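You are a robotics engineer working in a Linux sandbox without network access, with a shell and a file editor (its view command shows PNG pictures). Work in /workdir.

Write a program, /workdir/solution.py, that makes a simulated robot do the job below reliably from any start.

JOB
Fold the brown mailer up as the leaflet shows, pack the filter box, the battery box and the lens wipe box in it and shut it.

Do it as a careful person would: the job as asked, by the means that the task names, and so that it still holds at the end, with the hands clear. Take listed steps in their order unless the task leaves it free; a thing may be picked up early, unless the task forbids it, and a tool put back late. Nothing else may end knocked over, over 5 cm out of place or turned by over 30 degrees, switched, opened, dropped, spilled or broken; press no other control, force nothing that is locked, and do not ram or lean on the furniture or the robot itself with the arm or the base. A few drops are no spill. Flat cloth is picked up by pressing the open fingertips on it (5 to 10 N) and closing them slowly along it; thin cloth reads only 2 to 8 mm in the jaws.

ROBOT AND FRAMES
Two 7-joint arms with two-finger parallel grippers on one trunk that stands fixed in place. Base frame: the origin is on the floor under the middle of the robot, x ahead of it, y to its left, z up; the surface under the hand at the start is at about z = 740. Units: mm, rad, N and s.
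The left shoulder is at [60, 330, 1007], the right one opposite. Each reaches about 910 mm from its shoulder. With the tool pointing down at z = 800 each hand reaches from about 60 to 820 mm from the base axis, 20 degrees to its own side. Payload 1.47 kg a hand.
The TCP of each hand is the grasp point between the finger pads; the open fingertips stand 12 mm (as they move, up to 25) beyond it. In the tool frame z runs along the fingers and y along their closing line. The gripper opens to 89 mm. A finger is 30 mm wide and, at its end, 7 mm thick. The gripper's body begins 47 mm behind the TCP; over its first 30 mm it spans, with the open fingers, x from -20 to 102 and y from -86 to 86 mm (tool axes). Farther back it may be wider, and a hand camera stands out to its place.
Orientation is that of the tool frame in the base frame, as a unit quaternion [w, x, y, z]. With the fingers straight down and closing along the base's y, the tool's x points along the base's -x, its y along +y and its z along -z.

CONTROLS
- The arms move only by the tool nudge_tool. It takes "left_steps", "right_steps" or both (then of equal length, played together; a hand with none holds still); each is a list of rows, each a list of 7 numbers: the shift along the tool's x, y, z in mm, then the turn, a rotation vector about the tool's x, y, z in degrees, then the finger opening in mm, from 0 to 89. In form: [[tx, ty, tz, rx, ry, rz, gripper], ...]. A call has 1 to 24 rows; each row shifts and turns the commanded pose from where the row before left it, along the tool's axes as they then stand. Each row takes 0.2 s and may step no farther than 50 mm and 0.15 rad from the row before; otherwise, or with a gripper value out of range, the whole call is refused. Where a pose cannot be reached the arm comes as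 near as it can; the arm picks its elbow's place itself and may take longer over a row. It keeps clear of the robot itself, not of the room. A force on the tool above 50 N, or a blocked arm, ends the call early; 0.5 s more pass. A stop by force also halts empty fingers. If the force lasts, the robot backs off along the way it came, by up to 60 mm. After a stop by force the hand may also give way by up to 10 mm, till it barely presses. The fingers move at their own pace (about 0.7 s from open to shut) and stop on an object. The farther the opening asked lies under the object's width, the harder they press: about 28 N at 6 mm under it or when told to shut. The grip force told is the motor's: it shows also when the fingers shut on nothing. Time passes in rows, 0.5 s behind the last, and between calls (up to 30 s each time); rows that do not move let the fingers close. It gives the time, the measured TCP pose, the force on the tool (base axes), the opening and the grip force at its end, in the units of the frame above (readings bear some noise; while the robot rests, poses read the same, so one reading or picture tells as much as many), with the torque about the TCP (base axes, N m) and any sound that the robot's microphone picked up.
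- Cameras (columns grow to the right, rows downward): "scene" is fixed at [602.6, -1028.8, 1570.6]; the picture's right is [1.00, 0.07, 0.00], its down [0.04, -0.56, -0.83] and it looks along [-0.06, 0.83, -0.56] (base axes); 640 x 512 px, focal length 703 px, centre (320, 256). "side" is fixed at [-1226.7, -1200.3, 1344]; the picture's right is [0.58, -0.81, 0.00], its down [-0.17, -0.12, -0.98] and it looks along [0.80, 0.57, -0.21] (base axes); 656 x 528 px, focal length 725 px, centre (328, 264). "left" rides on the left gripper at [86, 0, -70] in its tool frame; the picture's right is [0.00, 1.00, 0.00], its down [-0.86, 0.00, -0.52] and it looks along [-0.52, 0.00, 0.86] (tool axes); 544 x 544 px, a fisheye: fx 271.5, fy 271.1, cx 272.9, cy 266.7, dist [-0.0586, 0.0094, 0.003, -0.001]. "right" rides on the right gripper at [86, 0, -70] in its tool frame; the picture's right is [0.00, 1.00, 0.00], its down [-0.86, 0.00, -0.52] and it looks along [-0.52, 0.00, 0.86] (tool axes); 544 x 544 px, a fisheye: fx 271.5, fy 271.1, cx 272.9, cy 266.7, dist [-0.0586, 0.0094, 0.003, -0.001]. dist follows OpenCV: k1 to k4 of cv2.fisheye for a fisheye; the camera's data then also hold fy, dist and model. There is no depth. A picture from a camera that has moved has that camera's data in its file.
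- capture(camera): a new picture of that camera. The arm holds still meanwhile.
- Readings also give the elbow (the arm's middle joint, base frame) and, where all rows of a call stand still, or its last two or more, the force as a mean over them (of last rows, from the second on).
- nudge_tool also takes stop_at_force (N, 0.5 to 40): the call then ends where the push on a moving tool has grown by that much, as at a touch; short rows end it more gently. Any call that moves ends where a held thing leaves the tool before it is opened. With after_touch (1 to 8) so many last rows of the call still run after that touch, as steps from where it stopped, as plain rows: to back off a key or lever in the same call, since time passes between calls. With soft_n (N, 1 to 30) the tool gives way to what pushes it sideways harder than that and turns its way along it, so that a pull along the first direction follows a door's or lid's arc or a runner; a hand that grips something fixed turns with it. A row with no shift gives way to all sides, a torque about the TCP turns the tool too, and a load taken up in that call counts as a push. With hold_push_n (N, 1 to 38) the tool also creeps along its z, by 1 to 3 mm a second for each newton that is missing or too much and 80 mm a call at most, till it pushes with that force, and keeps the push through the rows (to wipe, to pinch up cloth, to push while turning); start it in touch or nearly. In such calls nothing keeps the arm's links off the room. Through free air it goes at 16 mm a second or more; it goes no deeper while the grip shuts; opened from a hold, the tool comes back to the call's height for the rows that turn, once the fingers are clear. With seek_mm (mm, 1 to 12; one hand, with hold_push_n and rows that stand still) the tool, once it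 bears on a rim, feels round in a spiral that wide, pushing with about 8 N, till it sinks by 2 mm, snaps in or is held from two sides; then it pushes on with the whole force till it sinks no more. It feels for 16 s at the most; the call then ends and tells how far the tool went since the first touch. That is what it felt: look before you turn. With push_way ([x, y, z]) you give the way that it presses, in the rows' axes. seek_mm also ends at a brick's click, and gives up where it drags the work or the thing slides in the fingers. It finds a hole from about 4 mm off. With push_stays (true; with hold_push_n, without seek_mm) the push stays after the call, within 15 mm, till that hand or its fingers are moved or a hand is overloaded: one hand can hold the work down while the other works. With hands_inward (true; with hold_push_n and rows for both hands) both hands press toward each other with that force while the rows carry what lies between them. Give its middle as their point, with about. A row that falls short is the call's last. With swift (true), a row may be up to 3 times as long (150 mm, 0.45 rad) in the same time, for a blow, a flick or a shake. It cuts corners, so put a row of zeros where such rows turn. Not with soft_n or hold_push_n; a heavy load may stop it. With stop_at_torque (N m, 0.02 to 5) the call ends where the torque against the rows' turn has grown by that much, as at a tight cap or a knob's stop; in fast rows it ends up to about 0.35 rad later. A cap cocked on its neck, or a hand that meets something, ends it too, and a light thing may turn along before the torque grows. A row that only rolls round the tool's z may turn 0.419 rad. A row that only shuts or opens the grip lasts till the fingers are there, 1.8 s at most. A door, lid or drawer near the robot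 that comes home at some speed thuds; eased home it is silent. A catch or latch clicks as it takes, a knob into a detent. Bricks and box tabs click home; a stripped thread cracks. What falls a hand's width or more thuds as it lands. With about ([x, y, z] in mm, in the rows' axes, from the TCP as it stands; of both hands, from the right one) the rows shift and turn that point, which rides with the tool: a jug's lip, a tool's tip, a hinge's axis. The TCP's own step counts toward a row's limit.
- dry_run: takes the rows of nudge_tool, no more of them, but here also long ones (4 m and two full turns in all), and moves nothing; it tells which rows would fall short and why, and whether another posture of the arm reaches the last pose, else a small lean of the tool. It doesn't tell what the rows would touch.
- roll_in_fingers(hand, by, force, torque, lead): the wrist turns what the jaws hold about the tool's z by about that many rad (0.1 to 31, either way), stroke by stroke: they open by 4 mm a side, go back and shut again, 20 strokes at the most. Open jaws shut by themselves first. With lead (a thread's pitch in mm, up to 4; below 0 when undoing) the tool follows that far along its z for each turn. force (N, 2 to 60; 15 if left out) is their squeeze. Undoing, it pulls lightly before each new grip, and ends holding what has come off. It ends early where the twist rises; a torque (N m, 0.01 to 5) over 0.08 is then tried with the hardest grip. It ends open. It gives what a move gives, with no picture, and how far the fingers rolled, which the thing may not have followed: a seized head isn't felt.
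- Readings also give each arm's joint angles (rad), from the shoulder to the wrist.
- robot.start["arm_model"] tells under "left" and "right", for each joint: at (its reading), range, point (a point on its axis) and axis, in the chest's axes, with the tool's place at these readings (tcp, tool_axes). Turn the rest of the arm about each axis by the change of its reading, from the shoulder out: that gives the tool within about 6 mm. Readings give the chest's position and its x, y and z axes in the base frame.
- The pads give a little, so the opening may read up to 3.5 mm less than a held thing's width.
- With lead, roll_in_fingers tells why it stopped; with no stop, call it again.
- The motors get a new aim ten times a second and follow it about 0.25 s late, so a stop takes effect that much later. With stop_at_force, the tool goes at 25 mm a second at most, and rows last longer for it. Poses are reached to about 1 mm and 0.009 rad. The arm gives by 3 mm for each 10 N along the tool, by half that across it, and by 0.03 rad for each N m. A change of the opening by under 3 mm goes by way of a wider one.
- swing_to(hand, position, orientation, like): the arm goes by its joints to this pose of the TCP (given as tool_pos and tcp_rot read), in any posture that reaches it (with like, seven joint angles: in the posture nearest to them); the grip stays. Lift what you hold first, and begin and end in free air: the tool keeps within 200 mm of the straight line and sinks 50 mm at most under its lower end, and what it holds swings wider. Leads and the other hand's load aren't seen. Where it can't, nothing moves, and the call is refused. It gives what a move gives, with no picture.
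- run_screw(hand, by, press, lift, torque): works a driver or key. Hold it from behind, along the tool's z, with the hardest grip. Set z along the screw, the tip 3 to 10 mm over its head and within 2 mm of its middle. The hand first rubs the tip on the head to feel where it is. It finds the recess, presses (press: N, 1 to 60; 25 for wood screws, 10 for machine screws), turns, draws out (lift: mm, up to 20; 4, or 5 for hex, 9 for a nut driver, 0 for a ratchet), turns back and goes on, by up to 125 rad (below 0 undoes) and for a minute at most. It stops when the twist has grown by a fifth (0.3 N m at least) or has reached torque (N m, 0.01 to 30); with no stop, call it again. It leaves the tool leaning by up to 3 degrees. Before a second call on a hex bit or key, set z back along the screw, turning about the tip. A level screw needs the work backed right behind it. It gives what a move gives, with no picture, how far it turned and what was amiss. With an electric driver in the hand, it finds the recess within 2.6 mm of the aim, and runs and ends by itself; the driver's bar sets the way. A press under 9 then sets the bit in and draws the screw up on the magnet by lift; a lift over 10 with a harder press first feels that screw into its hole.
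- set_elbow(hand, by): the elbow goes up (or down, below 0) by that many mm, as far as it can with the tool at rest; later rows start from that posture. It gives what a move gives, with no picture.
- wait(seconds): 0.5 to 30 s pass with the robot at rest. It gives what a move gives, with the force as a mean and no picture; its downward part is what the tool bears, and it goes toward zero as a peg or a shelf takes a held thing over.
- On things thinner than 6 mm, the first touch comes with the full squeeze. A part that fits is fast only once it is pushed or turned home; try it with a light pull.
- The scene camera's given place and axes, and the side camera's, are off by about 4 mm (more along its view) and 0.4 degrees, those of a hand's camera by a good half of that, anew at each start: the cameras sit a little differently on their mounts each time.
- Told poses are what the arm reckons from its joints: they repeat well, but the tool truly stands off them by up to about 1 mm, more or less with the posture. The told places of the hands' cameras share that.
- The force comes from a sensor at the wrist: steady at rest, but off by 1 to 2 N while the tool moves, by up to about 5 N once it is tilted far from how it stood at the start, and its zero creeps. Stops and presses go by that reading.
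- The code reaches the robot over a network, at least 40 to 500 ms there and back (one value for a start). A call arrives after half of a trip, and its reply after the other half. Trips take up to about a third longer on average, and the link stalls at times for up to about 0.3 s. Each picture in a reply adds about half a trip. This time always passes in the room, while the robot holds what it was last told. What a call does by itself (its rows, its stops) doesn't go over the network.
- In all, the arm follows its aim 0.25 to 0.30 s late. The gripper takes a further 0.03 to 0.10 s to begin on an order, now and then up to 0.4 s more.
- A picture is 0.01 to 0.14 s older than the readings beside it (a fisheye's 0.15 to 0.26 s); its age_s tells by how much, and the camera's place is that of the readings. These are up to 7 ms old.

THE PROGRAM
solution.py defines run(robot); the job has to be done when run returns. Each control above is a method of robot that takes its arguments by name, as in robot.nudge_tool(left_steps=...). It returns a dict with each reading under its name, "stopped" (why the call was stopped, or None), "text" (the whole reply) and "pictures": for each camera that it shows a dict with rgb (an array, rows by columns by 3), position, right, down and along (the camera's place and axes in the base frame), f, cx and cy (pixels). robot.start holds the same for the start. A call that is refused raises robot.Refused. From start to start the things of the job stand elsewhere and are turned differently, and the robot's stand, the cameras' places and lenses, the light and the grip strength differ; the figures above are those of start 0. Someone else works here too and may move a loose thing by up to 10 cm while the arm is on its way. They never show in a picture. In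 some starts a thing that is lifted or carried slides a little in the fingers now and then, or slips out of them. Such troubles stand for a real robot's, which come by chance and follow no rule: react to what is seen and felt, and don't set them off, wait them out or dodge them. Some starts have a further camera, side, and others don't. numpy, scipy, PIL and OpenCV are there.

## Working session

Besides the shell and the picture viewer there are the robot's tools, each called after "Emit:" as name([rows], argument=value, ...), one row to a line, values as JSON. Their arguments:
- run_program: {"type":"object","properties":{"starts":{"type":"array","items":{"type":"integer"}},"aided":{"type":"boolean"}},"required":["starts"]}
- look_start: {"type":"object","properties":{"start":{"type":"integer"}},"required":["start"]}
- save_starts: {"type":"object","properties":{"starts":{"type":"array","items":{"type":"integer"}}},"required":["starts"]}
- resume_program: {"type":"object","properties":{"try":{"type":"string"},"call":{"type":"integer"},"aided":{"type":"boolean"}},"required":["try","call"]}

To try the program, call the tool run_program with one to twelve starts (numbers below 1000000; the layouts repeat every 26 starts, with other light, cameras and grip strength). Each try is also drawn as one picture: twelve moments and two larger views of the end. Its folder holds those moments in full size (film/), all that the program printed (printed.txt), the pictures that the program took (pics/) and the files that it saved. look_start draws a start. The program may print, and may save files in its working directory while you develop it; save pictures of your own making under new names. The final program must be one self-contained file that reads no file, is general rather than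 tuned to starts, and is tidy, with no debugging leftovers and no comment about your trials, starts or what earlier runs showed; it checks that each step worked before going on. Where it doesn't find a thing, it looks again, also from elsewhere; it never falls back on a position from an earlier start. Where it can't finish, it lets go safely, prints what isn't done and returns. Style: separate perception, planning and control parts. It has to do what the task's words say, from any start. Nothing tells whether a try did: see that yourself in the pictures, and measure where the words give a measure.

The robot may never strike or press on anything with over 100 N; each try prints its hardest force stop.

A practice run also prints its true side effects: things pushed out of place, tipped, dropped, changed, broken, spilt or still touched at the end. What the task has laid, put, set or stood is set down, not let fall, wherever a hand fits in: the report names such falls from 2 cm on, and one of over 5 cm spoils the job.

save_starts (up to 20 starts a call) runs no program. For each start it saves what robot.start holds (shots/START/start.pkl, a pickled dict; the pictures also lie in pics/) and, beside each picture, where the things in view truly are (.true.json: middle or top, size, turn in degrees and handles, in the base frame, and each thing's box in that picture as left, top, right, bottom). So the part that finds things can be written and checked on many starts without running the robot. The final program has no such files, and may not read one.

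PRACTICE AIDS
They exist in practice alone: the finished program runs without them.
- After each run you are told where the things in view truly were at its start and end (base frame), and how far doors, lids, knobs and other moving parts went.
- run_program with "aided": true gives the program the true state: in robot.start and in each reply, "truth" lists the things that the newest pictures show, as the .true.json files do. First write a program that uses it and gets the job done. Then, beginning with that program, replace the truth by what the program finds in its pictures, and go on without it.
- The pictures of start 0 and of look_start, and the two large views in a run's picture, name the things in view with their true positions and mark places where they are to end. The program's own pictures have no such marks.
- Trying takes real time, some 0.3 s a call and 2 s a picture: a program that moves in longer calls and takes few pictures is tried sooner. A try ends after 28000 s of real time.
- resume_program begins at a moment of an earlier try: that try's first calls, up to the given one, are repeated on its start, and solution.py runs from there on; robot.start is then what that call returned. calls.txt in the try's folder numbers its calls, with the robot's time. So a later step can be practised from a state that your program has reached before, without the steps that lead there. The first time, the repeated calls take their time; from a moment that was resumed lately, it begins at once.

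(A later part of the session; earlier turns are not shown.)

Emit:
run_program(starts=[27,46,9,10,11,12,13,14,16,17,18,19], aided=true)

```text
start 27: the program ran to its end; ended at 1164 s after 462 calls; force stops 0; side effects: none; picture: runs/059_start27/film.png
truly, at the start (base frame, mm): brown mailer middle [494.0, 91.0, 741.0], turned -98.0 degrees; filter box middle [418.0, 334.0, 748.0], turned -179.0 degrees; brown mailer inside top [498.0, 91.0, 743.0], turned -98.0 degrees; battery box middle [653.0, -288.0, 751.0], turned 57.0 degrees; lens wipe box middle [495.0, -235.0, 749.0], turned -75.0 degrees; brown mailer left outer wall middle [512.0, 220.0, 741.0], turned to 0.0 degrees (shut 90.0, open 0.0); brown mailer left front ear middle [420.0, 225.0, 741.0], turned to -0.0 degrees (shut 90.0, open 0.0); brown mailer left wall top middle [516.0, 255.0, 741.0], turned to 0.0 degrees (shut 90.0, open 0.0); brown mailer front wall middle [402.0, 104.0, 741.0], turned to 0.0 degrees (shut 90.0, open 0.0); brown mailer left inner wall middle [521.0, 289.0, 741.0], turned to 0.0 degrees (shut 90.0, open 0.0); brown mailer left back ear middle [601.0, 200.0, 741.0], turned to 0.0 degrees (shut 90.0, open 0.0); brown mailer back wall middle [586.0, 79.0, 741.0], turned to -0.0 degrees (shut 90.0, open 0.0); brown mailer right front ear middle [387.0, -18.0, 741.0], turned to -0.0 degrees (shut 90.0, open 0.0); brown mailer right outer wall middle [476.0, -37.0, 741.0], turned to 0.0 degrees (shut 90.0, open 0.0); brown mailer left lid wing middle [693.0, 176.0, 741.0], turned to 0.0 degrees (shut 90.0, open 0.0); brown mailer lid middle [677.0, 66.0, 741.0], turned to -0.0 degrees (shut 90.0, open 0.0)
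truly, at the end (base frame, mm): brown mailer middle [495.0, -25.0, 741.0], turned -86.0 degrees; filter box middle [472.0, -21.0, 751.0], turned 4.0 degrees; battery box middle [504.0, 36.0, 754.0], turned 94.0 degrees; lens wipe box middle [514.0, -77.0, 752.0], turned -84.0 degrees; brown mailer left wall top middle [488.0, 70.0, 805.0], turned to 86.8 degrees (shut 90.0, open 0.0); brown mailer right wall top middle [503.0, -119.0, 805.0], turned to 87.7 degrees (shut 90.0, open 0.0); brown mailer left front ear middle [454.0, 68.0, 771.0], turned to 89.6 degrees (shut 90.0, open 0.0); brown mailer left lid wing middle [490.0, 63.0, 780.0], turned to 87.9 degrees (shut 90.0, open 0.0); brown mailer right front ear middle [469.0, -122.0, 771.0], turned to 89.6 degrees (shut 90.0, open 0.0); brown mailer right lid wing middle [503.0, -112.0, 780.0], turned to 88.2 degrees (shut 90.0, open 0.0); brown mailer lid middle [497.0, -24.0, 804.0], turned to 90.7 degrees (shut 90.0, open 0.0); brown mailer left outer wall middle [488.0, 74.0, 773.0], turned to 89.6 degrees (shut 90.0, open 0.0); brown mailer left inner wall middle [488.0, 67.0, 774.0], turned to 93.6 degrees (shut 90.0, open 0.0); brown mailer right inner wall middle [502.0, -116.0, 774.0], turned to 92.5 degrees (shut 90.0, open 0.0); brown mailer right outer wall middle [503.0, -123.0, 773.0], turned to 89.6 degrees (shut 90.0, open 0.0); brown mailer tuck flap middle [437.0, -29.0, 775.0], turned to 89.0 degrees (shut 90.0, open 0.0)
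truly, parts that move: brown mailer left outer wall turns from 90 (shut) to 0 (open) degrees: 0 at the start, -0.1 to 90.5 on the way, 89.6 at the end; brown mailer left front ear turns from 90 (shut) to 0 (open) degrees: -0 at the start, -2.4 to 145.7 on the way, 89.6 at the end; brown mailer left wall top turns from 90 (shut) to 0 (open) degrees: 0 at the start, -2.6 to 89.1 on the way, 86.8 at the end; brown mailer front wall turns from 90 (shut) to 0 (open) degrees: 0 at the start, 0 to 136.3 on the way, 90.4 at the end; brown mailer left inner wall turns from 90 (shut) to 0 (open) degrees: 0 at the start, 0 to 139.9 on the way, 93.6 at the end; brown mailer left back ear turns from 90 (shut) to 0 (open) degrees: 0 at the start, -1.3 to 144.2 on the way, 89.5 at the end; brown mailer back wall turns from 90 (shut) to 0 (open) degrees: -0 at the start, -0.1 to 136.1 on the way, 89.9 at the end; brown mailer right front ear turns from 90 (shut) to 0 (open) degrees: -0 at the start, -0.7 to 146 on the way, 89.6 at the end
The mailer is folded, packed and shut.

start 46: the program ran to its end; ended at 799 s after 291 calls; force stops 1, the hardest at 50 N; side effects: spares box front is still touched; picture: runs/059_start46/film.png
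truly, at the start (base frame, mm): brown mailer middle [582.0, 33.0, 741.0], turned 40.0 degrees; filter box middle [534.0, 376.0, 748.0], turned -154.0 degrees; brown mailer inside top [579.0, 36.0, 743.0], turned 40.0 degrees; battery box middle [524.0, -203.0, 751.0], turned 120.0 degrees; lens wipe box middle [677.0, -242.0, 749.0], turned 81.0 degrees; brown mailer lid middle [464.0, 175.0, 741.0], turned to -0.0 degrees (shut 90.0, open 0.0); brown mailer left lid wing middle [379.0, 106.0, 741.0], turned to 0.0 degrees (shut 90.0, open 0.0); brown mailer tuck flap middle [408.0, 243.0, 741.0], turned to -0.0 degrees (shut 90.0, open 0.0); brown mailer back wall middle [523.0, 105.0, 741.0], turned to -0.0 degrees (shut 90.0, open 0.0); brown mailer left inner wall middle [429.0, -94.0, 741.0], turned to 0.0 degrees (shut 90.0, open 0.0); brown mailer left back ear middle [429.0, 26.0, 741.0], turned to 0.0 degrees (shut 90.0, open 0.0); brown mailer left wall top middle [455.0, -72.0, 741.0], turned to 0.0 degrees (shut 90.0, open 0.0); brown mailer right lid wing middle [549.0, 246.0, 741.0], turned to 0.0 degrees (shut 90.0, open 0.0); brown mailer left front ear middle [546.0, -116.0, 741.0], turned to -0.0 degrees (shut 90.0, open 0.0); brown mailer left outer wall middle [482.0, -50.0, 741.0], turned to 0.0 degrees (shut 90.0, open 0.0); brown mailer right back ear middle [618.0, 182.0, 741.0], turned to 0.0 degrees (shut 90.0, open 0.0)
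truly, at the end (base frame, mm): brown mailer middle [95.0, -200.0, 195.0], turned 81.0 degrees; filter box middle [534.0, 376.0, 748.0], turned -154.0 degrees; brown mailer inside top [99.0, -200.0, 195.0], turned 81.0 degrees; battery box middle [468.0, -431.0, 751.0], turned 50.0 degrees; lens wipe box middle [579.0, -448.0, 749.0], turned 50.0 degrees
truly, parts that move: brown mailer lid turns from 90 (shut) to 0 (open) degrees: -0 at the start, -0.3 to 0.1 on the way, -0.3 at the end; brown mailer left lid wing turns from 90 (shut) to 0 (open) degrees: 0 at the start, 0 to 0.1 on the way, 0.1 at the end; brown mailer tuck flap turns from 90 (shut) to 0 (open) degrees: -0 at the start, -0 to -0 on the way, 0 at the end; brown mailer back wall turns from 90 (shut) to 0 (open) degrees: -0 at the start, -0.1 to 136.4 on the way, 82.2 at the end; brown mailer left inner wall turns from 90 (shut) to 0 (open) degrees: 0 at the start, 0 to 65.5 on the way, 29.7 at the end; brown mailer left back ear turns from 90 (shut) to 0 (open) degrees: 0 at the start, -1.2 to 145.1 on the way, 83.7 at the end; brown mailer left wall top turns from 90 (shut) to 0 (open) degrees: 0 at the start, -2.7 to 9.2 on the way, 1.2 at the end; brown mailer right lid wing turns from 90 (shut) to 0 (open) degrees: 0 at the start, 0 to 0.2 on the way, 0.2 at the end
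Trying again: a move was stopped: stopped in row 3 (right hand): the force on the tool passed its limit at 50 N (the readings are from after the stop); the commanded pose is now the measured one.
Not done: the mailer does not look as it should.

start 9: the program ran to its end; ended at 1184 s after 435 calls; force stops 0; side effects: none; picture: runs/059_start9/film.png
truly, at the start (base frame, mm): brown mailer middle [537.0, -25.0, 741.0], turned -107.0 degrees; filter box middle [496.0, 381.0, 748.0], turned -44.0 degrees; brown mailer inside top [541.0, -27.0, 743.0], turned -107.0 degrees; battery box middle [419.0, -314.0, 751.0], turned -45.0 degrees; lens wipe box middle [545.0, -373.0, 749.0], turned 75.0 degrees; brown mailer left front ear middle [485.0, 118.0, 741.0], turned to -0.0 degrees (shut 90.0, open 0.0); brown mailer left inner wall middle [595.0, 165.0, 741.0], turned to 0.0 degrees (shut 90.0, open 0.0); brown mailer left wall top middle [585.0, 132.0, 741.0], turned to 0.0 degrees (shut 90.0, open 0.0); brown mailer left outer wall middle [575.0, 99.0, 741.0], turned to 0.0 degrees (shut 90.0, open 0.0); brown mailer right inner wall middle [479.0, -216.0, 741.0], turned to 0.0 degrees (shut 90.0, open 0.0); brown mailer right wall top middle [489.0, -183.0, 741.0], turned to 0.0 degrees (shut 90.0, open 0.0); brown mailer left back ear middle [660.0, 65.0, 741.0], turned to 0.0 degrees (shut 90.0, open 0.0); brown mailer front wall middle [448.0, 2.0, 741.0], turned to 0.0 degrees (shut 90.0, open 0.0); brown mailer right outer wall middle [499.0, -150.0, 741.0], turned to 0.0 degrees (shut 90.0, open 0.0); brown mailer right back ear middle [589.0, -169.0, 741.0], turned to 0.0 degrees (shut 90.0, open 0.0); brown mailer right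 lid wing middle [682.0, -185.0, 741.0], turned to 0.0 degrees (shut 90.0, open 0.0)
truly, at the end (base frame, mm): brown mailer middle [508.0, -30.0, 741.0], turned -89.0 degrees; filter box middle [478.0, -28.0, 751.0], turned -88.0 degrees; brown mailer inside top [512.0, -30.0, 743.0], turned -89.0 degrees; battery box middle [520.0, 28.0, 754.0], turned -89.0 degrees; lens wipe box middle [521.0, -82.0, 752.0], turned 91.0 degrees; brown mailer left wall top middle [505.0, 65.0, 805.0], turned to 86.4 degrees (shut 90.0, open 0.0); brown mailer right wall top middle [510.0, -126.0, 805.0], turned to 85.0 degrees (shut 90.0, open 0.0); brown mailer left front ear middle [470.0, 64.0, 772.0], turned to 89.5 degrees (shut 90.0, open 0.0); brown mailer right front ear middle [475.0, -126.0, 772.0], turned to 89.5 degrees (shut 90.0, open 0.0); brown mailer left lid wing middle [505.0, 57.0, 781.0], turned to 87.9 degrees (shut 90.0, open 0.0); brown mailer right lid wing middle [509.0, -118.0, 781.0], turned to 88.5 degrees (shut 90.0, open 0.0); brown mailer lid middle [508.0, -30.0, 804.0], turned to 88.9 degrees (shut 90.0, open 0.0); brown mailer left outer wall middle [505.0, 68.0, 773.0], turned to 89.6 degrees (shut 90.0, open 0.0); brown mailer left inner wall middle [505.0, 61.0, 774.0], turned to 94.0 degrees (shut 90.0, open 0.0); brown mailer right inner wall middle [510.0, -122.0, 774.0], turned to 94.8 degrees (shut 90.0, open 0.0); brown mailer right outer wall middle [510.0, -129.0, 773.0], turned to 89.6 degrees (shut 90.0, open 0.0)
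truly, parts that move: brown mailer left front ear turns from 90 (shut) to 0 (open) degrees: -0 at the start, -1.6 to 148.7 on the way, 89.5 at the end; brown mailer left inner wall turns from 90 (shut) to 0 (open) degrees: 0 at the start, 0 to 140.2 on the way, 94 at the end; brown mailer left wall top turns from 90 (shut) to 0 (open) degrees: 0 at the start, -2.6 to 88.4 on the way, 86.4 at the end; brown mailer left outer wall turns from 90 (shut) to 0 (open) degrees: 0 at the start, -0.1 to 90.5 on the way, 89.6 at the end; brown mailer right inner wall turns from 90 (shut) to 0 (open) degrees: 0 at the start, 0 to 140.2 on the way, 94.8 at the end; brown mailer right wall top turns from 90 (shut) to 0 (open) degrees: 0 at the start, -2.7 to 88.5 on the way, 85 at the end; brown mailer left back ear turns from 90 (shut) to 0 (open) degrees: 0 at the start, -1.2 to 143.5 on the way, 89.6 at the end; brown mailer front wall turns from 90 (shut) to 0 (open) degrees: 0 at the start, 0 to 135.6 on the way, 88.4 at the end
The mailer is folded, packed and shut.

start 10: the program ran to its end; ended at 1140 s after 421 calls; force stops 0; side effects: none; picture: runs/059_start10/film.png
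truly, at the start (base frame, mm): brown mailer middle [514.0, 81.0, 741.0], turned -117.0 degrees; filter box middle [436.0, 343.0, 748.0], turned -174.0 degrees; brown mailer inside top [517.0, 79.0, 743.0], turned -117.0 degrees; battery box middle [519.0, -264.0, 751.0], turned -40.0 degrees; lens wipe box middle [750.0, -253.0, 749.0], turned 94.0 degrees; brown mailer left front ear middle [488.0, 232.0, 741.0], turned to -0.0 degrees (shut 90.0, open 0.0); brown mailer front wall middle [431.0, 123.0, 741.0], turned to 0.0 degrees (shut 90.0, open 0.0); brown mailer right inner wall middle [423.0, -97.0, 741.0], turned to 0.0 degrees (shut 90.0, open 0.0); brown mailer right wall top middle [439.0, -66.0, 741.0], turned to 0.0 degrees (shut 90.0, open 0.0); brown mailer left outer wall middle [573.0, 197.0, 741.0], turned to 0.0 degrees (shut 90.0, open 0.0); brown mailer left wall top middle [589.0, 228.0, 741.0], turned to 0.0 degrees (shut 90.0, open 0.0); brown mailer right outer wall middle [455.0, -35.0, 741.0], turned to 0.0 degrees (shut 90.0, open 0.0); brown mailer right back ear middle [540.0, -70.0, 741.0], turned to 0.0 degrees (shut 90.0, open 0.0); brown mailer right front ear middle [376.0, 14.0, 741.0], turned to -0.0 degrees (shut 90.0, open 0.0); brown mailer left inner wall middle [604.0, 258.0, 741.0], turned to 0.0 degrees (shut 90.0, open 0.0); brown mailer left back ear middle [651.0, 148.0, 741.0], turned to 0.0 degrees (shut 90.0, open 0.0)
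truly, at the end (base frame, mm): brown mailer middle [499.0, -31.0, 741.0], turned -87.0 degrees; filter box middle [470.0, -28.0, 751.0], turned 93.0 degrees; battery box middle [510.0, 28.0, 754.0], turned -87.0 degrees; lens wipe box middle [513.0, -82.0, 752.0], turned 93.0 degrees; brown mailer left wall top middle [494.0, 64.0, 805.0], turned to 86.5 degrees (shut 90.0, open 0.0); brown mailer right wall top middle [503.0, -126.0, 805.0], turned to 85.8 degrees (shut 90.0, open 0.0); brown mailer left front ear middle [460.0, 63.0, 772.0], turned to 89.5 degrees (shut 90.0, open 0.0); brown mailer left lid wing middle [496.0, 57.0, 780.0], turned to 87.9 degrees (shut 90.0, open 0.0); brown mailer right lid wing middle [504.0, -118.0, 780.0], turned to 88.5 degrees (shut 90.0, open 0.0); brown mailer lid middle [501.0, -31.0, 804.0], turned to 91.2 degrees (shut 90.0, open 0.0); brown mailer left outer wall middle [494.0, 68.0, 773.0], turned to 89.6 degrees (shut 90.0, open 0.0); brown mailer left inner wall middle [494.0, 61.0, 774.0], turned to 93.9 degrees (shut 90.0, open 0.0); brown mailer right inner wall middle [503.0, -122.0, 774.0], turned to 94.0 degrees (shut 90.0, open 0.0); brown mailer right outer wall middle [504.0, -129.0, 773.0], turned to 89.6 degrees (shut 90.0, open 0.0); brown mailer tuck flap middle [441.0, -33.0, 775.0], turned to 88.2 degrees (shut 90.0, open 0.0); brown mailer front wall middle [437.0, -34.0, 773.0], turned to 89.5 degrees (shut 90.0, open 0.0)
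truly, parts that move: brown mailer left front ear turns from 90 (shut) to 0 (open) degrees: -0 at the start, -1.5 to 149.4 on the way, 89.5 at the end; brown mailer front wall turns from 90 (shut) to 0 (open) degrees: 0 at the start, 0 to 135.5 on the way, 89.5 at the end; brown mailer right inner wall turns from 90 (shut) to 0 (open) degrees: 0 at the start, 0 to 139.6 on the way, 94 at the end; brown mailer right wall top turns from 90 (shut) to 0 (open) degrees: 0 at the start, -2.8 to 89.2 on the way, 85.8 at the end; brown mailer left outer wall turns from 90 (shut) to 0 (open) degrees: 0 at the start, -0.1 to 90.5 on the way, 89.6 at the end; brown mailer left wall top turns from 90 (shut) to 0 (open) degrees: 0 at the start, -2.8 to 88.2 on the way, 86.5 at the end; brown mailer right outer wall turns from 90 (shut) to 0 (open) degrees: 0 at the start, -0.2 to 90.5 on the way, 89.6 at the end; brown mailer right back ear turns from 90 (shut) to 0 (open) degrees: 0 at the start, -0.9 to 143.1 on the way, 89.6 at the end
The mailer is folded, packed and shut.

start 11: the program ran to its end; ended at 1171 s after 443 calls; force stops 0; side effects: none; picture: runs/059_start11/film.png
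truly, at the start (base frame, mm): brown mailer middle [546.0, -112.0, 741.0], turned -87.0 degrees; filter box middle [633.0, 153.0, 748.0], turned 83.0 degrees; brown mailer inside top [550.0, -112.0, 743.0], turned -87.0 degrees; battery box middle [627.0, -424.0, 751.0], turned 40.0 degrees; lens wipe box middle [773.0, -417.0, 749.0], turned -127.0 degrees; brown mailer right inner wall middle [557.0, -311.0, 741.0], turned to 0.0 degrees (shut 90.0, open 0.0); brown mailer right wall top middle [555.0, -277.0, 741.0], turned to 0.0 degrees (shut 90.0, open 0.0); brown mailer right outer wall middle [553.0, -242.0, 741.0], turned to 0.0 degrees (shut 90.0, open 0.0); brown mailer right front ear middle [461.0, -239.0, 741.0], turned to -0.0 degrees (shut 90.0, open 0.0); brown mailer right back ear middle [644.0, -229.0, 741.0], turned to 0.0 degrees (shut 90.0, open 0.0); brown mailer left front ear middle [448.0, 5.0, 741.0], turned to -0.0 degrees (shut 90.0, open 0.0); brown mailer left outer wall middle [539.0, 18.0, 741.0], turned to 0.0 degrees (shut 90.0, open 0.0); brown mailer left wall top middle [537.0, 53.0, 741.0], turned to 0.0 degrees (shut 90.0, open 0.0); brown mailer left inner wall middle [535.0, 87.0, 741.0], turned to 0.0 degrees (shut 90.0, open 0.0); brown mailer front wall middle [453.0, -117.0, 741.0], turned to 0.0 degrees (shut 90.0, open 0.0); brown mailer left back ear middle [631.0, 15.0, 741.0], turned to 0.0 degrees (shut 90.0, open 0.0)
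truly, at the end (base frame, mm): brown mailer middle [561.0, -48.0, 741.0], turned -88.0 degrees; filter box middle [537.0, -43.0, 751.0], turned 92.0 degrees; brown mailer inside top [565.0, -48.0, 743.0], turned -88.0 degrees; lens wipe box middle [579.0, -100.0, 752.0], turned -88.0 degrees; brown mailer left wall top middle [558.0, 47.0, 805.0], turned to 87.0 degrees (shut 90.0, open 0.0); brown mailer right wall top middle [565.0, -143.0, 805.0], turned to 87.2 degrees (shut 90.0, open 0.0); brown mailer left front ear middle [524.0, 46.0, 772.0], turned to 89.5 degrees (shut 90.0, open 0.0); brown mailer right front ear middle [530.0, -144.0, 772.0], turned to 89.5 degrees (shut 90.0, open 0.0); brown mailer left lid wing middle [561.0, 40.0, 781.0], turned to 88.0 degrees (shut 90.0, open 0.0); brown mailer right lid wing middle [567.0, -136.0, 781.0], turned to 88.5 degrees (shut 90.0, open 0.0); brown mailer lid middle [565.0, -48.0, 805.0], turned to 91.5 degrees (shut 90.0, open 0.0); brown mailer left outer wall middle [558.0, 50.0, 773.0], turned to 89.6 degrees (shut 90.0, open 0.0); brown mailer left inner wall middle [558.0, 44.0, 774.0], turned to 93.2 degrees (shut 90.0, open 0.0); brown mailer right inner wall middle [564.0, -140.0, 774.0], turned to 92.6 degrees (shut 90.0, open 0.0); brown mailer right outer wall middle [565.0, -147.0, 773.0], turned to 89.6 degrees (shut 90.0, open 0.0); brown mailer tuck flap middle [504.0, -50.0, 777.0], turned to 87.9 degrees (shut 90.0, open 0.0)
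truly, parts that move: brown mailer right inner wall turns from 90 (shut) to 0 (open) degrees: 0 at the start, 0 to 140.5 on the way, 92.6 at the end; brown mailer right wall top turns from 90 (shut) to 0 (open) degrees: 0 at the start, -2.7 to 90.1 on the way, 87.2 at the end; brown mailer right outer wall turns from 90 (shut) to 0 (open) degrees: 0 at the start, -0.7 to 90.5 on the way, 89.6 at the end; brown mailer right front ear turns from 90 (shut) to 0 (open) degrees: -0 at the start, -0.6 to 146.4 on the way, 89.5 at the end; brown mailer right back ear turns from 90 (shut) to 0 (open) degrees: 0 at the start, -1 to 142.2 on the way, 89.6 at the end; brown mailer left front ear turns from 90 (shut) to 0 (open) degrees: -0 at the start, -1.9 to 146.3 on the way, 89.5 at the end; brown mailer left outer wall turns from 90 (shut) to 0 (open) degrees: 0 at the start, -0.4 to 90.5 on the way, 89.6 at the end; brown mailer left wall top turns from 90 (shut) to 0 (open) degrees: 0 at the start, -2.7 to 88.9 on the way, 87 at the end
Trying again: a swing was stopped: stopped (left hand): the arm was blocked; the commanded pose is now the measured one.
The mailer is folded, packed and shut.

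start 12: the program ran to its end; ended at 1216 s after 456 calls; force stops 0; side effects: none; picture: runs/059_start12/film.png
truly, at the start (base frame, mm): brown mailer middle [462.0, 68.0, 741.0], turned -112.0 degrees; filter box middle [328.0, 298.0, 748.0], turned 148.0 degrees; brown mailer inside top [466.0, 67.0, 743.0], turned -112.0 degrees; battery box middle [396.0, -246.0, 751.0], turned -138.0 degrees; lens wipe box middle [575.0, -305.0, 749.0], turned 16.0 degrees; brown mailer left front ear middle [422.0, 216.0, 741.0], turned to -0.0 degrees (shut 90.0, open 0.0); brown mailer front wall middle [376.0, 103.0, 741.0], turned to 0.0 degrees (shut 90.0, open 0.0); brown mailer left outer wall middle [510.0, 189.0, 741.0], turned to 0.0 degrees (shut 90.0, open 0.0); brown mailer left wall top middle [523.0, 221.0, 741.0], turned to 0.0 degrees (shut 90.0, open 0.0); brown mailer left inner wall middle [536.0, 253.0, 741.0], turned to 0.0 degrees (shut 90.0, open 0.0); brown mailer left back ear middle [593.0, 148.0, 741.0], turned to 0.0 degrees (shut 90.0, open 0.0); brown mailer back wall middle [549.0, 34.0, 741.0], turned to -0.0 degrees (shut 90.0, open 0.0); brown mailer right front ear middle [332.0, -12.0, 741.0], turned to -0.0 degrees (shut 90.0, open 0.0); brown mailer right outer wall middle [414.0, -53.0, 741.0], turned to 0.0 degrees (shut 90.0, open 0.0); brown mailer right back ear middle [502.0, -79.0, 741.0], turned to 0.0 degrees (shut 90.0, open 0.0); brown mailer right wall top middle [401.0, -85.0, 741.0], turned to 0.0 degrees (shut 90.0, open 0.0)
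truly, at the end (base frame, mm): brown mailer middle [488.0, -31.0, 741.0], turned -87.0 degrees; filter box middle [460.0, -28.0, 751.0], turned 3.0 degrees; brown mailer inside top [492.0, -31.0, 743.0], turned -87.0 degrees; battery box middle [500.0, 28.0, 754.0], turned -87.0 degrees; lens wipe box middle [510.0, -82.0, 752.0], turned 95.0 degrees; brown mailer left wall top middle [483.0, 64.0, 805.0], turned to 87.0 degrees (shut 90.0, open 0.0); brown mailer right wall top middle [494.0, -126.0, 805.0], turned to 86.5 degrees (shut 90.0, open 0.0); brown mailer left front ear middle [448.0, 62.0, 772.0], turned to 89.5 degrees (shut 90.0, open 0.0); brown mailer right front ear middle [459.0, -128.0, 772.0], turned to 89.5 degrees (shut 90.0, open 0.0); brown mailer left lid wing middle [483.0, 57.0, 781.0], turned to 87.9 degrees (shut 90.0, open 0.0); brown mailer right lid wing middle [494.0, -118.0, 781.0], turned to 88.5 degrees (shut 90.0, open 0.0); brown mailer lid middle [489.0, -31.0, 804.0], turned to 89.8 degrees (shut 90.0, open 0.0); brown mailer left outer wall middle [482.0, 67.0, 773.0], turned to 89.6 degrees (shut 90.0, open 0.0); brown mailer left inner wall middle [483.0, 61.0, 774.0], turned to 93.4 degrees (shut 90.0, open 0.0); brown mailer right inner wall middle [494.0, -122.0, 774.0], turned to 93.3 degrees (shut 90.0, open 0.0); brown mailer right outer wall middle [494.0, -129.0, 773.0], turned to 89.6 degrees (shut 90.0, open 0.0)
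truly, parts that move: brown mailer left front ear turns from 90 (shut) to 0 (open) degrees: -0 at the start, -2.2 to 149.9 on the way, 89.5 at the end; brown mailer front wall turns from 90 (shut) to 0 (open) degrees: 0 at the start, 0 to 136.1 on the way, 88.9 at the end; brown mailer left outer wall turns from 90 (shut) to 0 (open) degrees: 0 at the start, 0 to 90.5 on the way, 89.6 at the end; brown mailer left wall top turns from 90 (shut) to 0 (open) degrees: 0 at the start, -2.7 to 88.7 on the way, 87 at the end; brown mailer left inner wall turns from 90 (shut) to 0 (open) degrees: 0 at the start, -0.1 to 140.3 on the way, 93.4 at the end; brown mailer left back ear turns from 90 (shut) to 0 (open) degrees: 0 at the start, -1.2 to 143.2 on the way, 89.6 at the end; brown mailer back wall turns from 90 (shut) to 0 (open) degrees: -0 at the start, -0.1 to 136.3 on the way, 90.5 at the end; brown mailer right front ear turns from 90 (shut) to 0 (open) degrees: -0 at the start, -0.4 to 147.1 on the way, 89.5 at the end
Trying again: the battery box has moved.
The mailer is folded, packed and shut.

start 13: the program ran to its end; ended at 1201 s after 465 calls; force stops 0; side effects: none; picture: runs/059_start13/film.png
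truly, at the start (base frame, mm): brown mailer middle [522.0, -83.0, 741.0], turned -112.0 degrees; filter box middle [486.0, 256.0, 748.0], turned 67.0 degrees; brown mailer inside top [526.0, -84.0, 743.0], turned -112.0 degrees; battery box middle [511.0, -388.0, 751.0], turned -125.0 degrees; lens wipe box middle [501.0, -509.0, 749.0], turned 102.0 degrees; brown mailer right inner wall middle [448.0, -267.0, 741.0], turned to 0.0 degrees (shut 90.0, open 0.0); brown mailer left front ear middle [483.0, 65.0, 741.0], turned to -0.0 degrees (shut 90.0, open 0.0); brown mailer right wall top middle [461.0, -236.0, 741.0], turned to 0.0 degrees (shut 90.0, open 0.0); brown mailer left outer wall middle [571.0, 38.0, 741.0], turned to 0.0 degrees (shut 90.0, open 0.0); brown mailer front wall middle [436.0, -48.0, 741.0], turned to 0.0 degrees (shut 90.0, open 0.0); brown mailer right back ear middle [561.0, -231.0, 741.0], turned to 0.0 degrees (shut 90.0, open 0.0); brown mailer left wall top middle [584.0, 70.0, 741.0], turned to 0.0 degrees (shut 90.0, open 0.0); brown mailer right outer wall middle [474.0, -203.0, 741.0], turned to 0.0 degrees (shut 90.0, open 0.0); brown mailer left inner wall middle [597.0, 102.0, 741.0], turned to 0.0 degrees (shut 90.0, open 0.0); brown mailer left back ear middle [653.0, -4.0, 741.0], turned to 0.0 degrees (shut 90.0, open 0.0); brown mailer right lid wing middle [653.0, -255.0, 741.0], turned to 0.0 degrees (shut 90.0, open 0.0)
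truly, at the end (base frame, mm): brown mailer middle [483.0, -98.0, 741.0], turned -87.0 degrees; filter box middle [452.0, -94.0, 751.0], turned 3.0 degrees; brown mailer inside top [487.0, -98.0, 743.0], turned -87.0 degrees; lens wipe box middle [491.0, -151.0, 752.0], turned -86.0 degrees; brown mailer left wall top middle [478.0, -3.0, 805.0], turned to 85.9 degrees (shut 90.0, open 0.0); brown mailer right wall top middle [488.0, -193.0, 805.0], turned to 87.6 degrees (shut 90.0, open 0.0); brown mailer left front ear middle [443.0, -5.0, 773.0], turned to 89.5 degrees (shut 90.0, open 0.0); brown mailer left lid wing middle [478.0, -10.0, 781.0], turned to 87.9 degrees (shut 90.0, open 0.0); brown mailer right lid wing middle [487.0, -185.0, 781.0], turned to 87.9 degrees (shut 90.0, open 0.0); brown mailer lid middle [483.0, -98.0, 804.0], turned to 89.4 degrees (shut 90.0, open 0.0); brown mailer left outer wall middle [478.0, 1.0, 773.0], turned to 89.6 degrees (shut 90.0, open 0.0); brown mailer left inner wall middle [478.0, -6.0, 774.0], turned to 94.5 degrees (shut 90.0, open 0.0); brown mailer right inner wall middle [487.0, -190.0, 774.0], turned to 92.8 degrees (shut 90.0, open 0.0); brown mailer right outer wall middle [488.0, -196.0, 773.0], turned to 89.6 degrees (shut 90.0, open 0.0); brown mailer tuck flap middle [424.0, -101.0, 776.0], turned to 90.1 degrees (shut 90.0, open 0.0); brown mailer front wall middle [420.0, -101.0, 773.0], turned to 88.0 degrees (shut 90.0, open 0.0)
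truly, parts that move: brown mailer right inner wall turns from 90 (shut) to 0 (open) degrees: 0 at the start, 0 to 140.6 on the way, 92.8 at the end; brown mailer left front ear turns from 90 (shut) to 0 (open) degrees: -0 at the start, -2.3 to 144.5 on the way, 89.5 at the end; brown mailer right wall top turns from 90 (shut) to 0 (open) degrees: 0 at the start, -3 to 91.4 on the way, 87.6 at the end; brown mailer left outer wall turns from 90 (shut) to 0 (open) degrees: 0 at the start, -0.2 to 90.5 on the way, 89.6 at the end; brown mailer front wall turns from 90 (shut) to 0 (open) degrees: 0 at the start, 0 to 136.2 on the way, 88 at the end; brown mailer right back ear turns from 90 (shut) to 0 (open) degrees: 0 at the start, -0.5 to 145.4 on the way, 89.6 at the end; brown mailer left wall top turns from 90 (shut) to 0 (open) degrees: 0 at the start, -2.7 to 88.1 on the way, 85.9 at the end; brown mailer right outer wall turns from 90 (shut) to 0 (open) degrees: 0 at the start, -0.1 to 90.5 on the way, 89.6 at the end
Trying again: the battery box has moved.
The mailer is folded, packed and shut.

start 14: the program ran to its end; ended at 1176 s after 459 calls; force stops 0; side effects: none; picture: runs/059_start14/film.png
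truly, at the start (base frame, mm): brown mailer middle [557.0, 185.0, 741.0], turned -106.0 degrees; filter box middle [633.0, 482.0, 748.0], turned 34.0 degrees; brown mailer inside top [561.0, 184.0, 743.0], turned -106.0 degrees; battery box middle [505.0, -116.0, 751.0], turned 173.0 degrees; lens wipe box middle [639.0, -186.0, 749.0], turned 120.0 degrees; brown mailer left front ear middle [502.0, 328.0, 741.0], turned to -0.0 degrees (shut 90.0, open 0.0); brown mailer front wall middle [468.0, 210.0, 741.0], turned to 0.0 degrees (shut 90.0, open 0.0); brown mailer left outer wall middle [593.0, 310.0, 741.0], turned to 0.0 degrees (shut 90.0, open 0.0); brown mailer left wall top middle [602.0, 344.0, 741.0], turned to 0.0 degrees (shut 90.0, open 0.0); brown mailer right inner wall middle [503.0, -6.0, 741.0], turned to 0.0 degrees (shut 90.0, open 0.0); brown mailer left inner wall middle [611.0, 377.0, 741.0], turned to 0.0 degrees (shut 90.0, open 0.0); brown mailer right wall top middle [513.0, 27.0, 741.0], turned to 0.0 degrees (shut 90.0, open 0.0); brown mailer right front ear middle [436.0, 92.0, 741.0], turned to -0.0 degrees (shut 90.0, open 0.0); brown mailer right outer wall middle [522.0, 60.0, 741.0], turned to 0.0 degrees (shut 90.0, open 0.0); brown mailer left back ear middle [679.0, 278.0, 741.0], turned to 0.0 degrees (shut 90.0, open 0.0); brown mailer back wall middle [647.0, 160.0, 741.0], turned to -0.0 degrees (shut 90.0, open 0.0)
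truly, at the end (base frame, mm): brown mailer middle [505.0, -25.0, 741.0], turned -85.0 degrees; filter box middle [479.0, -24.0, 751.0], turned 5.0 degrees; brown mailer inside top [509.0, -24.0, 743.0], turned -85.0 degrees; battery box middle [520.0, 36.0, 754.0], turned -86.0 degrees; lens wipe box middle [524.0, -77.0, 752.0], turned 96.0 degrees; brown mailer left wall top middle [497.0, 70.0, 805.0], turned to 86.2 degrees (shut 90.0, open 0.0); brown mailer right wall top middle [512.0, -120.0, 805.0], turned to 86.9 degrees (shut 90.0, open 0.0); brown mailer left front ear middle [463.0, 67.0, 771.0], turned to 89.6 degrees (shut 90.0, open 0.0); brown mailer left lid wing middle [499.0, 63.0, 781.0], turned to 88.2 degrees (shut 90.0, open 0.0); brown mailer right front ear middle [479.0, -122.0, 771.0], turned to 89.6 degrees (shut 90.0, open 0.0); brown mailer right lid wing middle [513.0, -112.0, 781.0], turned to 87.9 degrees (shut 90.0, open 0.0); brown mailer lid middle [506.0, -25.0, 804.0], turned to 90.5 degrees (shut 90.0, open 0.0); brown mailer left outer wall middle [497.0, 74.0, 773.0], turned to 89.6 degrees (shut 90.0, open 0.0); brown mailer left inner wall middle [497.0, 67.0, 774.0], turned to 93.9 degrees (shut 90.0, open 0.0); brown mailer right inner wall middle [512.0, -116.0, 774.0], turned to 93.5 degrees (shut 90.0, open 0.0); brown mailer right outer wall middle [512.0, -123.0, 773.0], turned to 89.6 degrees (shut 90.0, open 0.0)
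truly, parts that move: brown mailer left front ear turns from 90 (shut) to 0 (open) degrees: -0 at the start, -2.1 to 147.5 on the way, 89.6 at the end; brown mailer front wall turns from 90 (shut) to 0 (open) degrees: 0 at the start, -0.1 to 136 on the way, 90.6 at the end; brown mailer left outer wall turns from 90 (shut) to 0 (open) degrees: 0 at the start, 0 to 90.5 on the way, 89.6 at the end; brown mailer left wall top turns from 90 (shut) to 0 (open) degrees: 0 at the start, -2.7 to 88.6 on the way, 86.2 at the end; brown mailer right inner wall turns from 90 (shut) to 0 (open) degrees: 0 at the start, 0 to 140.3 on the way, 93.5 at the end; brown mailer left inner wall turns from 90 (shut) to 0 (open) degrees: 0 at the start, 0 to 139.9 on the way, 93.9 at the end; brown mailer right wall top turns from 90 (shut) to 0 (open) degrees: 0 at the start, -2.9 to 91 on the way, 86.9 at the end; brown mailer right front ear turns from 90 (shut) to 0 (open) degrees: -0 at the start, -0.6 to 149.7 on the way, 89.6 at the end
The mailer is folded, packed and shut.

start 16: the program ran to its end; ended at 1264 s after 500 calls; force stops 0; side effects: none; picture: runs/059_start16/film.png
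truly, at the start (base frame, mm): brown mailer middle [440.0, 4.0, 741.0], turned -120.0 degrees; filter box middle [575.0, 291.0, 748.0], turned -24.0 degrees; brown mailer inside top [443.0, 2.0, 743.0], turned -120.0 degrees; battery box middle [383.0, -315.0, 751.0], turned 61.0 degrees; lens wipe box middle [599.0, -322.0, 749.0], turned -180.0 degrees; brown mailer right lid wing middle [544.0, -185.0, 741.0], turned to 0.0 degrees (shut 90.0, open 0.0); brown mailer right back ear middle [457.0, -148.0, 741.0], turned to 0.0 degrees (shut 90.0, open 0.0); brown mailer right inner wall middle [339.0, -169.0, 741.0], turned to 0.0 degrees (shut 90.0, open 0.0); brown mailer right wall top middle [357.0, -139.0, 741.0], turned to 0.0 degrees (shut 90.0, open 0.0); brown mailer right outer wall middle [374.0, -109.0, 741.0], turned to 0.0 degrees (shut 90.0, open 0.0); brown mailer front wall middle [359.0, 50.0, 741.0], turned to 0.0 degrees (shut 90.0, open 0.0); brown mailer left front ear middle [422.0, 155.0, 741.0], turned to -0.0 degrees (shut 90.0, open 0.0); brown mailer lid middle [599.0, -89.0, 741.0], turned to -0.0 degrees (shut 90.0, open 0.0); brown mailer back wall middle [520.0, -43.0, 741.0], turned to -0.0 degrees (shut 90.0, open 0.0); brown mailer tuck flap middle [675.0, -133.0, 741.0], turned to -0.0 degrees (shut 90.0, open 0.0); brown mailer left outer wall middle [505.0, 116.0, 741.0], turned to 0.0 degrees (shut 90.0, open 0.0)
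truly, at the end (base frame, mm): brown mailer middle [484.0, -29.0, 741.0], turned -86.0 degrees; filter box middle [459.0, -28.0, 751.0], turned -86.0 degrees; brown mailer inside top [488.0, -29.0, 743.0], turned -86.0 degrees; battery box middle [499.0, 31.0, 754.0], turned 93.0 degrees; brown mailer left wall top middle [478.0, 66.0, 805.0], turned to 86.6 degrees (shut 90.0, open 0.0); brown mailer right wall top middle [491.0, -124.0, 805.0], turned to 86.0 degrees (shut 90.0, open 0.0); brown mailer left front ear middle [444.0, 64.0, 771.0], turned to 89.6 degrees (shut 90.0, open 0.0); brown mailer left lid wing middle [479.0, 59.0, 781.0], turned to 88.0 degrees (shut 90.0, open 0.0); brown mailer right front ear middle [457.0, -126.0, 771.0], turned to 89.6 degrees (shut 90.0, open 0.0); brown mailer right lid wing middle [491.0, -116.0, 781.0], turned to 88.2 degrees (shut 90.0, open 0.0); brown mailer lid middle [486.0, -29.0, 805.0], turned to 90.5 degrees (shut 90.0, open 0.0); brown mailer left outer wall middle [478.0, 69.0, 773.0], turned to 89.6 degrees (shut 90.0, open 0.0); brown mailer left inner wall middle [478.0, 63.0, 774.0], turned to 93.6 degrees (shut 90.0, open 0.0); brown mailer right inner wall middle [491.0, -120.0, 774.0], turned to 94.1 degrees (shut 90.0, open 0.0); brown mailer right outer wall middle [491.0, -127.0, 773.0], turned to 89.6 degrees (shut 90.0, open 0.0); brown mailer tuck flap middle [426.0, -33.0, 776.0], turned to 89.2 degrees (shut 90.0, open 0.0)
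truly, parts that move: brown mailer right lid wing turns from 90 (shut) to 0 (open) degrees: 0 at the start, 0 to 88.8 on the way, 88.2 at the end; brown mailer right back ear turns from 90 (shut) to 0 (open) degrees: 0 at the start, -0.3 to 140.3 on the way, 89.5 at the end; brown mailer right inner wall turns from 90 (shut) to 0 (open) degrees: 0 at the start, -0.1 to 140 on the way, 94.1 at the end; brown mailer right wall top turns from 90 (shut) to 0 (open) degrees: 0 at the start, -2.5 to 89.8 on the way, 86 at the end; brown mailer right outer wall turns from 90 (shut) to 0 (open) degrees: 0 at the start, -0.1 to 90.5 on the way, 89.6 at the end; brown mailer front wall turns from 90 (shut) to 0 (open) degrees: 0 at the start, 0 to 136.8 on the way, 90.9 at the end; brown mailer left front ear turns from 90 (shut) to 0 (open) degrees: -0 at the start, -3.1 to 148.1 on the way, 89.6 at the end; brown mailer lid turns from 90 (shut) to 0 (open) degrees: -0 at the start, -0.3 to 94.3 on the way, 90.5 at the end
The mailer is folded, packed and shut.

start 17: the program ran to its end; ended at 1278 s after 489 calls; force stops 0; side effects: none; picture: runs/059_start17/film.png
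truly, at the start (base frame, mm): brown mailer middle [540.0, -9.0, 741.0], turned -103.0 degrees; filter box middle [495.0, 380.0, 748.0], turned -11.0 degrees; brown mailer inside top [544.0, -10.0, 743.0], turned -103.0 degrees; battery box middle [500.0, -328.0, 751.0], turned 167.0 degrees; lens wipe box middle [633.0, -302.0, 749.0], turned 67.0 degrees; brown mailer left front ear middle [477.0, 130.0, 741.0], turned to -0.0 degrees (shut 90.0, open 0.0); brown mailer right inner wall middle [496.0, -204.0, 741.0], turned to 0.0 degrees (shut 90.0, open 0.0); brown mailer left wall top middle [575.0, 152.0, 741.0], turned to 0.0 degrees (shut 90.0, open 0.0); brown mailer left outer wall middle [568.0, 118.0, 741.0], turned to 0.0 degrees (shut 90.0, open 0.0); brown mailer right wall top middle [504.0, -170.0, 741.0], turned to 0.0 degrees (shut 90.0, open 0.0); brown mailer right front ear middle [423.0, -109.0, 741.0], turned to -0.0 degrees (shut 90.0, open 0.0); brown mailer left inner wall middle [583.0, 185.0, 741.0], turned to 0.0 degrees (shut 90.0, open 0.0); brown mailer front wall middle [449.0, 11.0, 741.0], turned to 0.0 degrees (shut 90.0, open 0.0); brown mailer right outer wall middle [511.0, -136.0, 741.0], turned to 0.0 degrees (shut 90.0, open 0.0); brown mailer right back ear middle [603.0, -149.0, 741.0], turned to 0.0 degrees (shut 90.0, open 0.0); brown mailer left back ear middle [656.0, 90.0, 741.0], turned to 0.0 degrees (shut 90.0, open 0.0)
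truly, at the end (base frame, mm): brown mailer middle [515.0, -23.0, 741.0], turned -88.0 degrees; filter box middle [492.0, -19.0, 751.0], turned -87.0 degrees; brown mailer inside top [519.0, -23.0, 743.0], turned -88.0 degrees; battery box middle [533.0, 37.0, 754.0], turned -89.0 degrees; lens wipe box middle [538.0, -76.0, 752.0], turned 94.0 degrees; brown mailer left wall top middle [512.0, 72.0, 805.0], turned to 88.2 degrees (shut 90.0, open 0.0); brown mailer right wall top middle [518.0, -118.0, 805.0], turned to 86.1 degrees (shut 90.0, open 0.0); brown mailer right front ear middle [482.0, -119.0, 773.0], turned to 89.5 degrees (shut 90.0, open 0.0); brown mailer left front ear middle [476.0, 71.0, 773.0], turned to 89.5 degrees (shut 90.0, open 0.0); brown mailer left lid wing middle [512.0, 64.0, 781.0], turned to 87.9 degrees (shut 90.0, open 0.0); brown mailer right lid wing middle [517.0, -111.0, 781.0], turned to 87.9 degrees (shut 90.0, open 0.0); brown mailer lid middle [515.0, -23.0, 804.0], turned to 89.2 degrees (shut 90.0, open 0.0); brown mailer left outer wall middle [512.0, 75.0, 773.0], turned to 89.6 degrees (shut 90.0, open 0.0); brown mailer left inner wall middle [512.0, 69.0, 774.0], turned to 92.2 degrees (shut 90.0, open 0.0); brown mailer right inner wall middle [517.0, -115.0, 774.0], turned to 94.3 degrees (shut 90.0, open 0.0); brown mailer right outer wall middle [518.0, -122.0, 773.0], turned to 89.6 degrees (shut 90.0, open 0.0)
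truly, parts that move: brown mailer left front ear turns from 90 (shut) to 0 (open) degrees: -0 at the start, -0.9 to 147 on the way, 89.5 at the end; brown mailer right inner wall turns from 90 (shut) to 0 (open) degrees: 0 at the start, 0 to 140.1 on the way, 94.3 at the end; brown mailer left wall top turns from 90 (shut) to 0 (open) degrees: 0 at the start, -2.5 to 90.3 on the way, 88.2 at the end; brown mailer left outer wall turns from 90 (shut) to 0 (open) degrees: 0 at the start, -0.1 to 90.5 on the way, 89.6 at the end; brown mailer right wall top turns from 90 (shut) to 0 (open) degrees: 0 at the start, -3 to 90 on the way, 86.1 at the end; brown mailer right front ear turns from 90 (shut) to 0 (open) degrees: -0 at the start, -0.5 to 151.5 on the way, 89.5 at the end; brown mailer left inner wall turns from 90 (shut) to 0 (open) degrees: 0 at the start, 0 to 139.9 on the way, 92.2 at the end; brown mailer front wall turns from 90 (shut) to 0 (open) degrees: 0 at the start, -0.2 to 135 on the way, 86.5 at the end
Trying again: the battery box has moved.
Trying again: a move was stopped: stopped in row 14 (right hand): the held thing left the tool; the commanded pose is now the measured one.
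The mailer is folded, packed and shut.

start 18: the program ran to its end; ended at 1186 s after 446 calls; force stops 0; side effects: none; picture: runs/059_start18/film.png
truly, at the start (base frame, mm): brown mailer middle [549.0, 68.0, 741.0], turned -100.0 degrees; filter box middle [512.0, 386.0, 748.0], turned -87.0 degrees; brown mailer inside top [553.0, 67.0, 743.0], turned -100.0 degrees; battery box middle [501.0, -334.0, 751.0], turned -26.0 degrees; lens wipe box middle [750.0, -156.0, 749.0], turned 161.0 degrees; brown mailer right inner wall middle [516.0, -128.0, 741.0], turned to 0.0 degrees (shut 90.0, open 0.0); brown mailer right wall top middle [522.0, -95.0, 741.0], turned to 0.0 degrees (shut 90.0, open 0.0); brown mailer right front ear middle [438.0, -37.0, 741.0], turned to -0.0 degrees (shut 90.0, open 0.0); brown mailer right outer wall middle [528.0, -60.0, 741.0], turned to 0.0 degrees (shut 90.0, open 0.0); brown mailer left front ear middle [480.0, 204.0, 741.0], turned to -0.0 degrees (shut 90.0, open 0.0); brown mailer front wall middle [458.0, 84.0, 741.0], turned to 0.0 degrees (shut 90.0, open 0.0); brown mailer right back ear middle [619.0, -68.0, 741.0], turned to 0.0 degrees (shut 90.0, open 0.0); brown mailer left outer wall middle [571.0, 196.0, 741.0], turned to 0.0 degrees (shut 90.0, open 0.0); brown mailer left wall top middle [577.0, 230.0, 741.0], turned to 0.0 degrees (shut 90.0, open 0.0); brown mailer left inner wall middle [583.0, 264.0, 741.0], turned to 0.0 degrees (shut 90.0, open 0.0); brown mailer right lid wing middle [714.0, -72.0, 741.0], turned to 0.0 degrees (shut 90.0, open 0.0)
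truly, at the end (base frame, mm): brown mailer middle [511.0, -27.0, 741.0], turned -86.0 degrees; brown mailer inside top [515.0, -27.0, 743.0], turned -86.0 degrees; lens wipe box middle [532.0, -78.0, 752.0], turned -85.0 degrees; brown mailer left wall top middle [504.0, 68.0, 805.0], turned to 86.4 degrees (shut 90.0, open 0.0); brown mailer right wall top middle [518.0, -122.0, 805.0], turned to 86.6 degrees (shut 90.0, open 0.0); brown mailer left front ear middle [471.0, 65.0, 771.0], turned to 89.6 degrees (shut 90.0, open 0.0); brown mailer left lid wing middle [506.0, 61.0, 781.0], turned to 88.1 degrees (shut 90.0, open 0.0); brown mailer right front ear middle [484.0, -124.0, 771.0], turned to 89.6 degrees (shut 90.0, open 0.0); brown mailer right lid wing middle [518.0, -114.0, 781.0], turned to 88.2 degrees (shut 90.0, open 0.0); brown mailer lid middle [513.0, -27.0, 805.0], turned to 90.4 degrees (shut 90.0, open 0.0); brown mailer left outer wall middle [504.0, 71.0, 773.0], turned to 89.6 degrees (shut 90.0, open 0.0); brown mailer left inner wall middle [505.0, 65.0, 774.0], turned to 93.7 degrees (shut 90.0, open 0.0); brown mailer right inner wall middle [518.0, -119.0, 774.0], turned to 93.5 degrees (shut 90.0, open 0.0); brown mailer right outer wall middle [518.0, -125.0, 773.0], turned to 89.6 degrees (shut 90.0, open 0.0); brown mailer tuck flap middle [453.0, -31.0, 777.0], turned to 89.2 degrees (shut 90.0, open 0.0); brown mailer front wall middle [450.0, -31.0, 773.0], turned to 91.0 degrees (shut 90.0, open 0.0)
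truly, parts that move: brown mailer right inner wall turns from 90 (shut) to 0 (open) degrees: 0 at the start, 0 to 139.9 on the way, 93.5 at the end; brown mailer right wall top turns from 90 (shut) to 0 (open) degrees: 0 at the start, -2.8 to 90.2 on the way, 86.6 at the end; brown mailer right front ear turns from 90 (shut) to 0 (open) degrees: -0 at the start, -0.5 to 149.9 on the way, 89.6 at the end; brown mailer right outer wall turns from 90 (shut) to 0 (open) degrees: 0 at the start, -0.1 to 90.5 on the way, 89.6 at the end; brown mailer left front ear turns from 90 (shut) to 0 (open) degrees: -0 at the start, -1.7 to 144.2 on the way, 89.6 at the end; brown mailer front wall turns from 90 (shut) to 0 (open) degrees: 0 at the start, 0 to 135.7 on the way, 91 at the end; brown mailer right back ear turns from 90 (shut) to 0 (open) degrees: 0 at the start, -1 to 144.2 on the way, 89.5 at the end; brown mailer left outer wall turns from 90 (shut) to 0 (open) degrees: 0 at the start, -0.1 to 90.5 on the way, 89.6 at the end
The mailer is folded, packed and shut.

start 19: the program ran to its end; ended at 1114 s after 434 calls; force stops 0; side effects: none; picture: runs/059_start19/film.png
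truly, at the start (base frame, mm): brown mailer middle [456.0, 15.0, 741.0], turned -124.0 degrees; filter box middle [387.0, 400.0, 748.0], turned 101.0 degrees; brown mailer inside top [459.0, 13.0, 743.0], turned -124.0 degrees; battery box middle [572.0, -343.0, 751.0], turned -65.0 degrees; lens wipe box middle [349.0, -296.0, 749.0], turned 134.0 degrees; brown mailer right back ear middle [464.0, -138.0, 741.0], turned to 0.0 degrees (shut 90.0, open 0.0); brown mailer right lid wing middle [548.0, -180.0, 741.0], turned to 0.0 degrees (shut 90.0, open 0.0); brown mailer right wall top middle [364.0, -121.0, 741.0], turned to 0.0 degrees (shut 90.0, open 0.0); brown mailer right inner wall middle [345.0, -150.0, 741.0], turned to 0.0 degrees (shut 90.0, open 0.0); brown mailer right outer wall middle [383.0, -93.0, 741.0], turned to 0.0 degrees (shut 90.0, open 0.0); brown mailer left front ear middle [449.0, 168.0, 741.0], turned to -0.0 degrees (shut 90.0, open 0.0); brown mailer back wall middle [533.0, -37.0, 741.0], turned to -0.0 degrees (shut 90.0, open 0.0); brown mailer lid middle [609.0, -88.0, 741.0], turned to -0.0 degrees (shut 90.0, open 0.0); brown mailer left outer wall middle [529.0, 123.0, 741.0], turned to 0.0 degrees (shut 90.0, open 0.0); brown mailer front wall middle [379.0, 67.0, 741.0], turned to 0.0 degrees (shut 90.0, open 0.0); brown mailer left wall top middle [548.0, 152.0, 741.0], turned to 0.0 degrees (shut 90.0, open 0.0)
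truly, at the end (base frame, mm): brown mailer middle [490.0, -92.0, 741.0], turned -88.0 degrees; filter box middle [466.0, -89.0, 751.0], turned 2.0 degrees; brown mailer inside top [494.0, -92.0, 743.0], turned -88.0 degrees; battery box middle [504.0, -33.0, 754.0], turned -87.0 degrees; lens wipe box middle [510.0, -145.0, 752.0], turned 94.0 degrees; brown mailer left wall top middle [487.0, 3.0, 805.0], turned to 86.8 degrees (shut 90.0, open 0.0); brown mailer right wall top middle [494.0, -187.0, 805.0], turned to 87.2 degrees (shut 90.0, open 0.0); brown mailer left front ear middle [452.0, 2.0, 773.0], turned to 89.5 degrees (shut 90.0, open 0.0); brown mailer right front ear middle [459.0, -188.0, 773.0], turned to 89.5 degrees (shut 90.0, open 0.0); brown mailer left lid wing middle [487.0, -4.0, 780.0], turned to 87.9 degrees (shut 90.0, open 0.0); brown mailer right lid wing middle [494.0, -179.0, 780.0], turned to 88.3 degrees (shut 90.0, open 0.0); brown mailer lid middle [491.0, -92.0, 804.0], turned to 89.7 degrees (shut 90.0, open 0.0); brown mailer left outer wall middle [487.0, 7.0, 773.0], turned to 89.6 degrees (shut 90.0, open 0.0); brown mailer left inner wall middle [487.0, 0.0, 774.0], turned to 93.6 degrees (shut 90.0, open 0.0); brown mailer right inner wall middle [494.0, -183.0, 774.0], turned to 92.8 degrees (shut 90.0, open 0.0); brown mailer right outer wall middle [494.0, -190.0, 773.0], turned to 89.6 degrees (shut 90.0, open 0.0)
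truly, parts that move: brown mailer right back ear turns from 90 (shut) to 0 (open) degrees: 0 at the start, -0.9 to 142.5 on the way, 89.6 at the end; brown mailer right lid wing turns from 90 (shut) to 0 (open) degrees: 0 at the start, -0.2 to 88.8 on the way, 88.3 at the end; brown mailer right wall top turns from 90 (shut) to 0 (open) degrees: 0 at the start, -2.8 to 90.5 on the way, 87.2 at the end; brown mailer right inner wall turns from 90 (shut) to 0 (open) degrees: 0 at the start, 0 to 140 on the way, 92.8 at the end; brown mailer right outer wall turns from 90 (shut) to 0 (open) degrees: 0 at the start, -0.1 to 90.5 on the way, 89.6 at the end; brown mailer left front ear turns from 90 (shut) to 0 (open) degrees: -0 at the start, -2 to 145.4 on the way, 89.5 at the end; brown mailer back wall turns from 90 (shut) to 0 (open) degrees: -0 at the start, -0.1 to 136.4 on the way, 90.9 at the end; brown mailer lid turns from 90 (shut) to 0 (open) degrees: -0 at the start, -1.1 to 89.7 on the way, 89.7 at the end
The mailer is folded, packed and shut.
```

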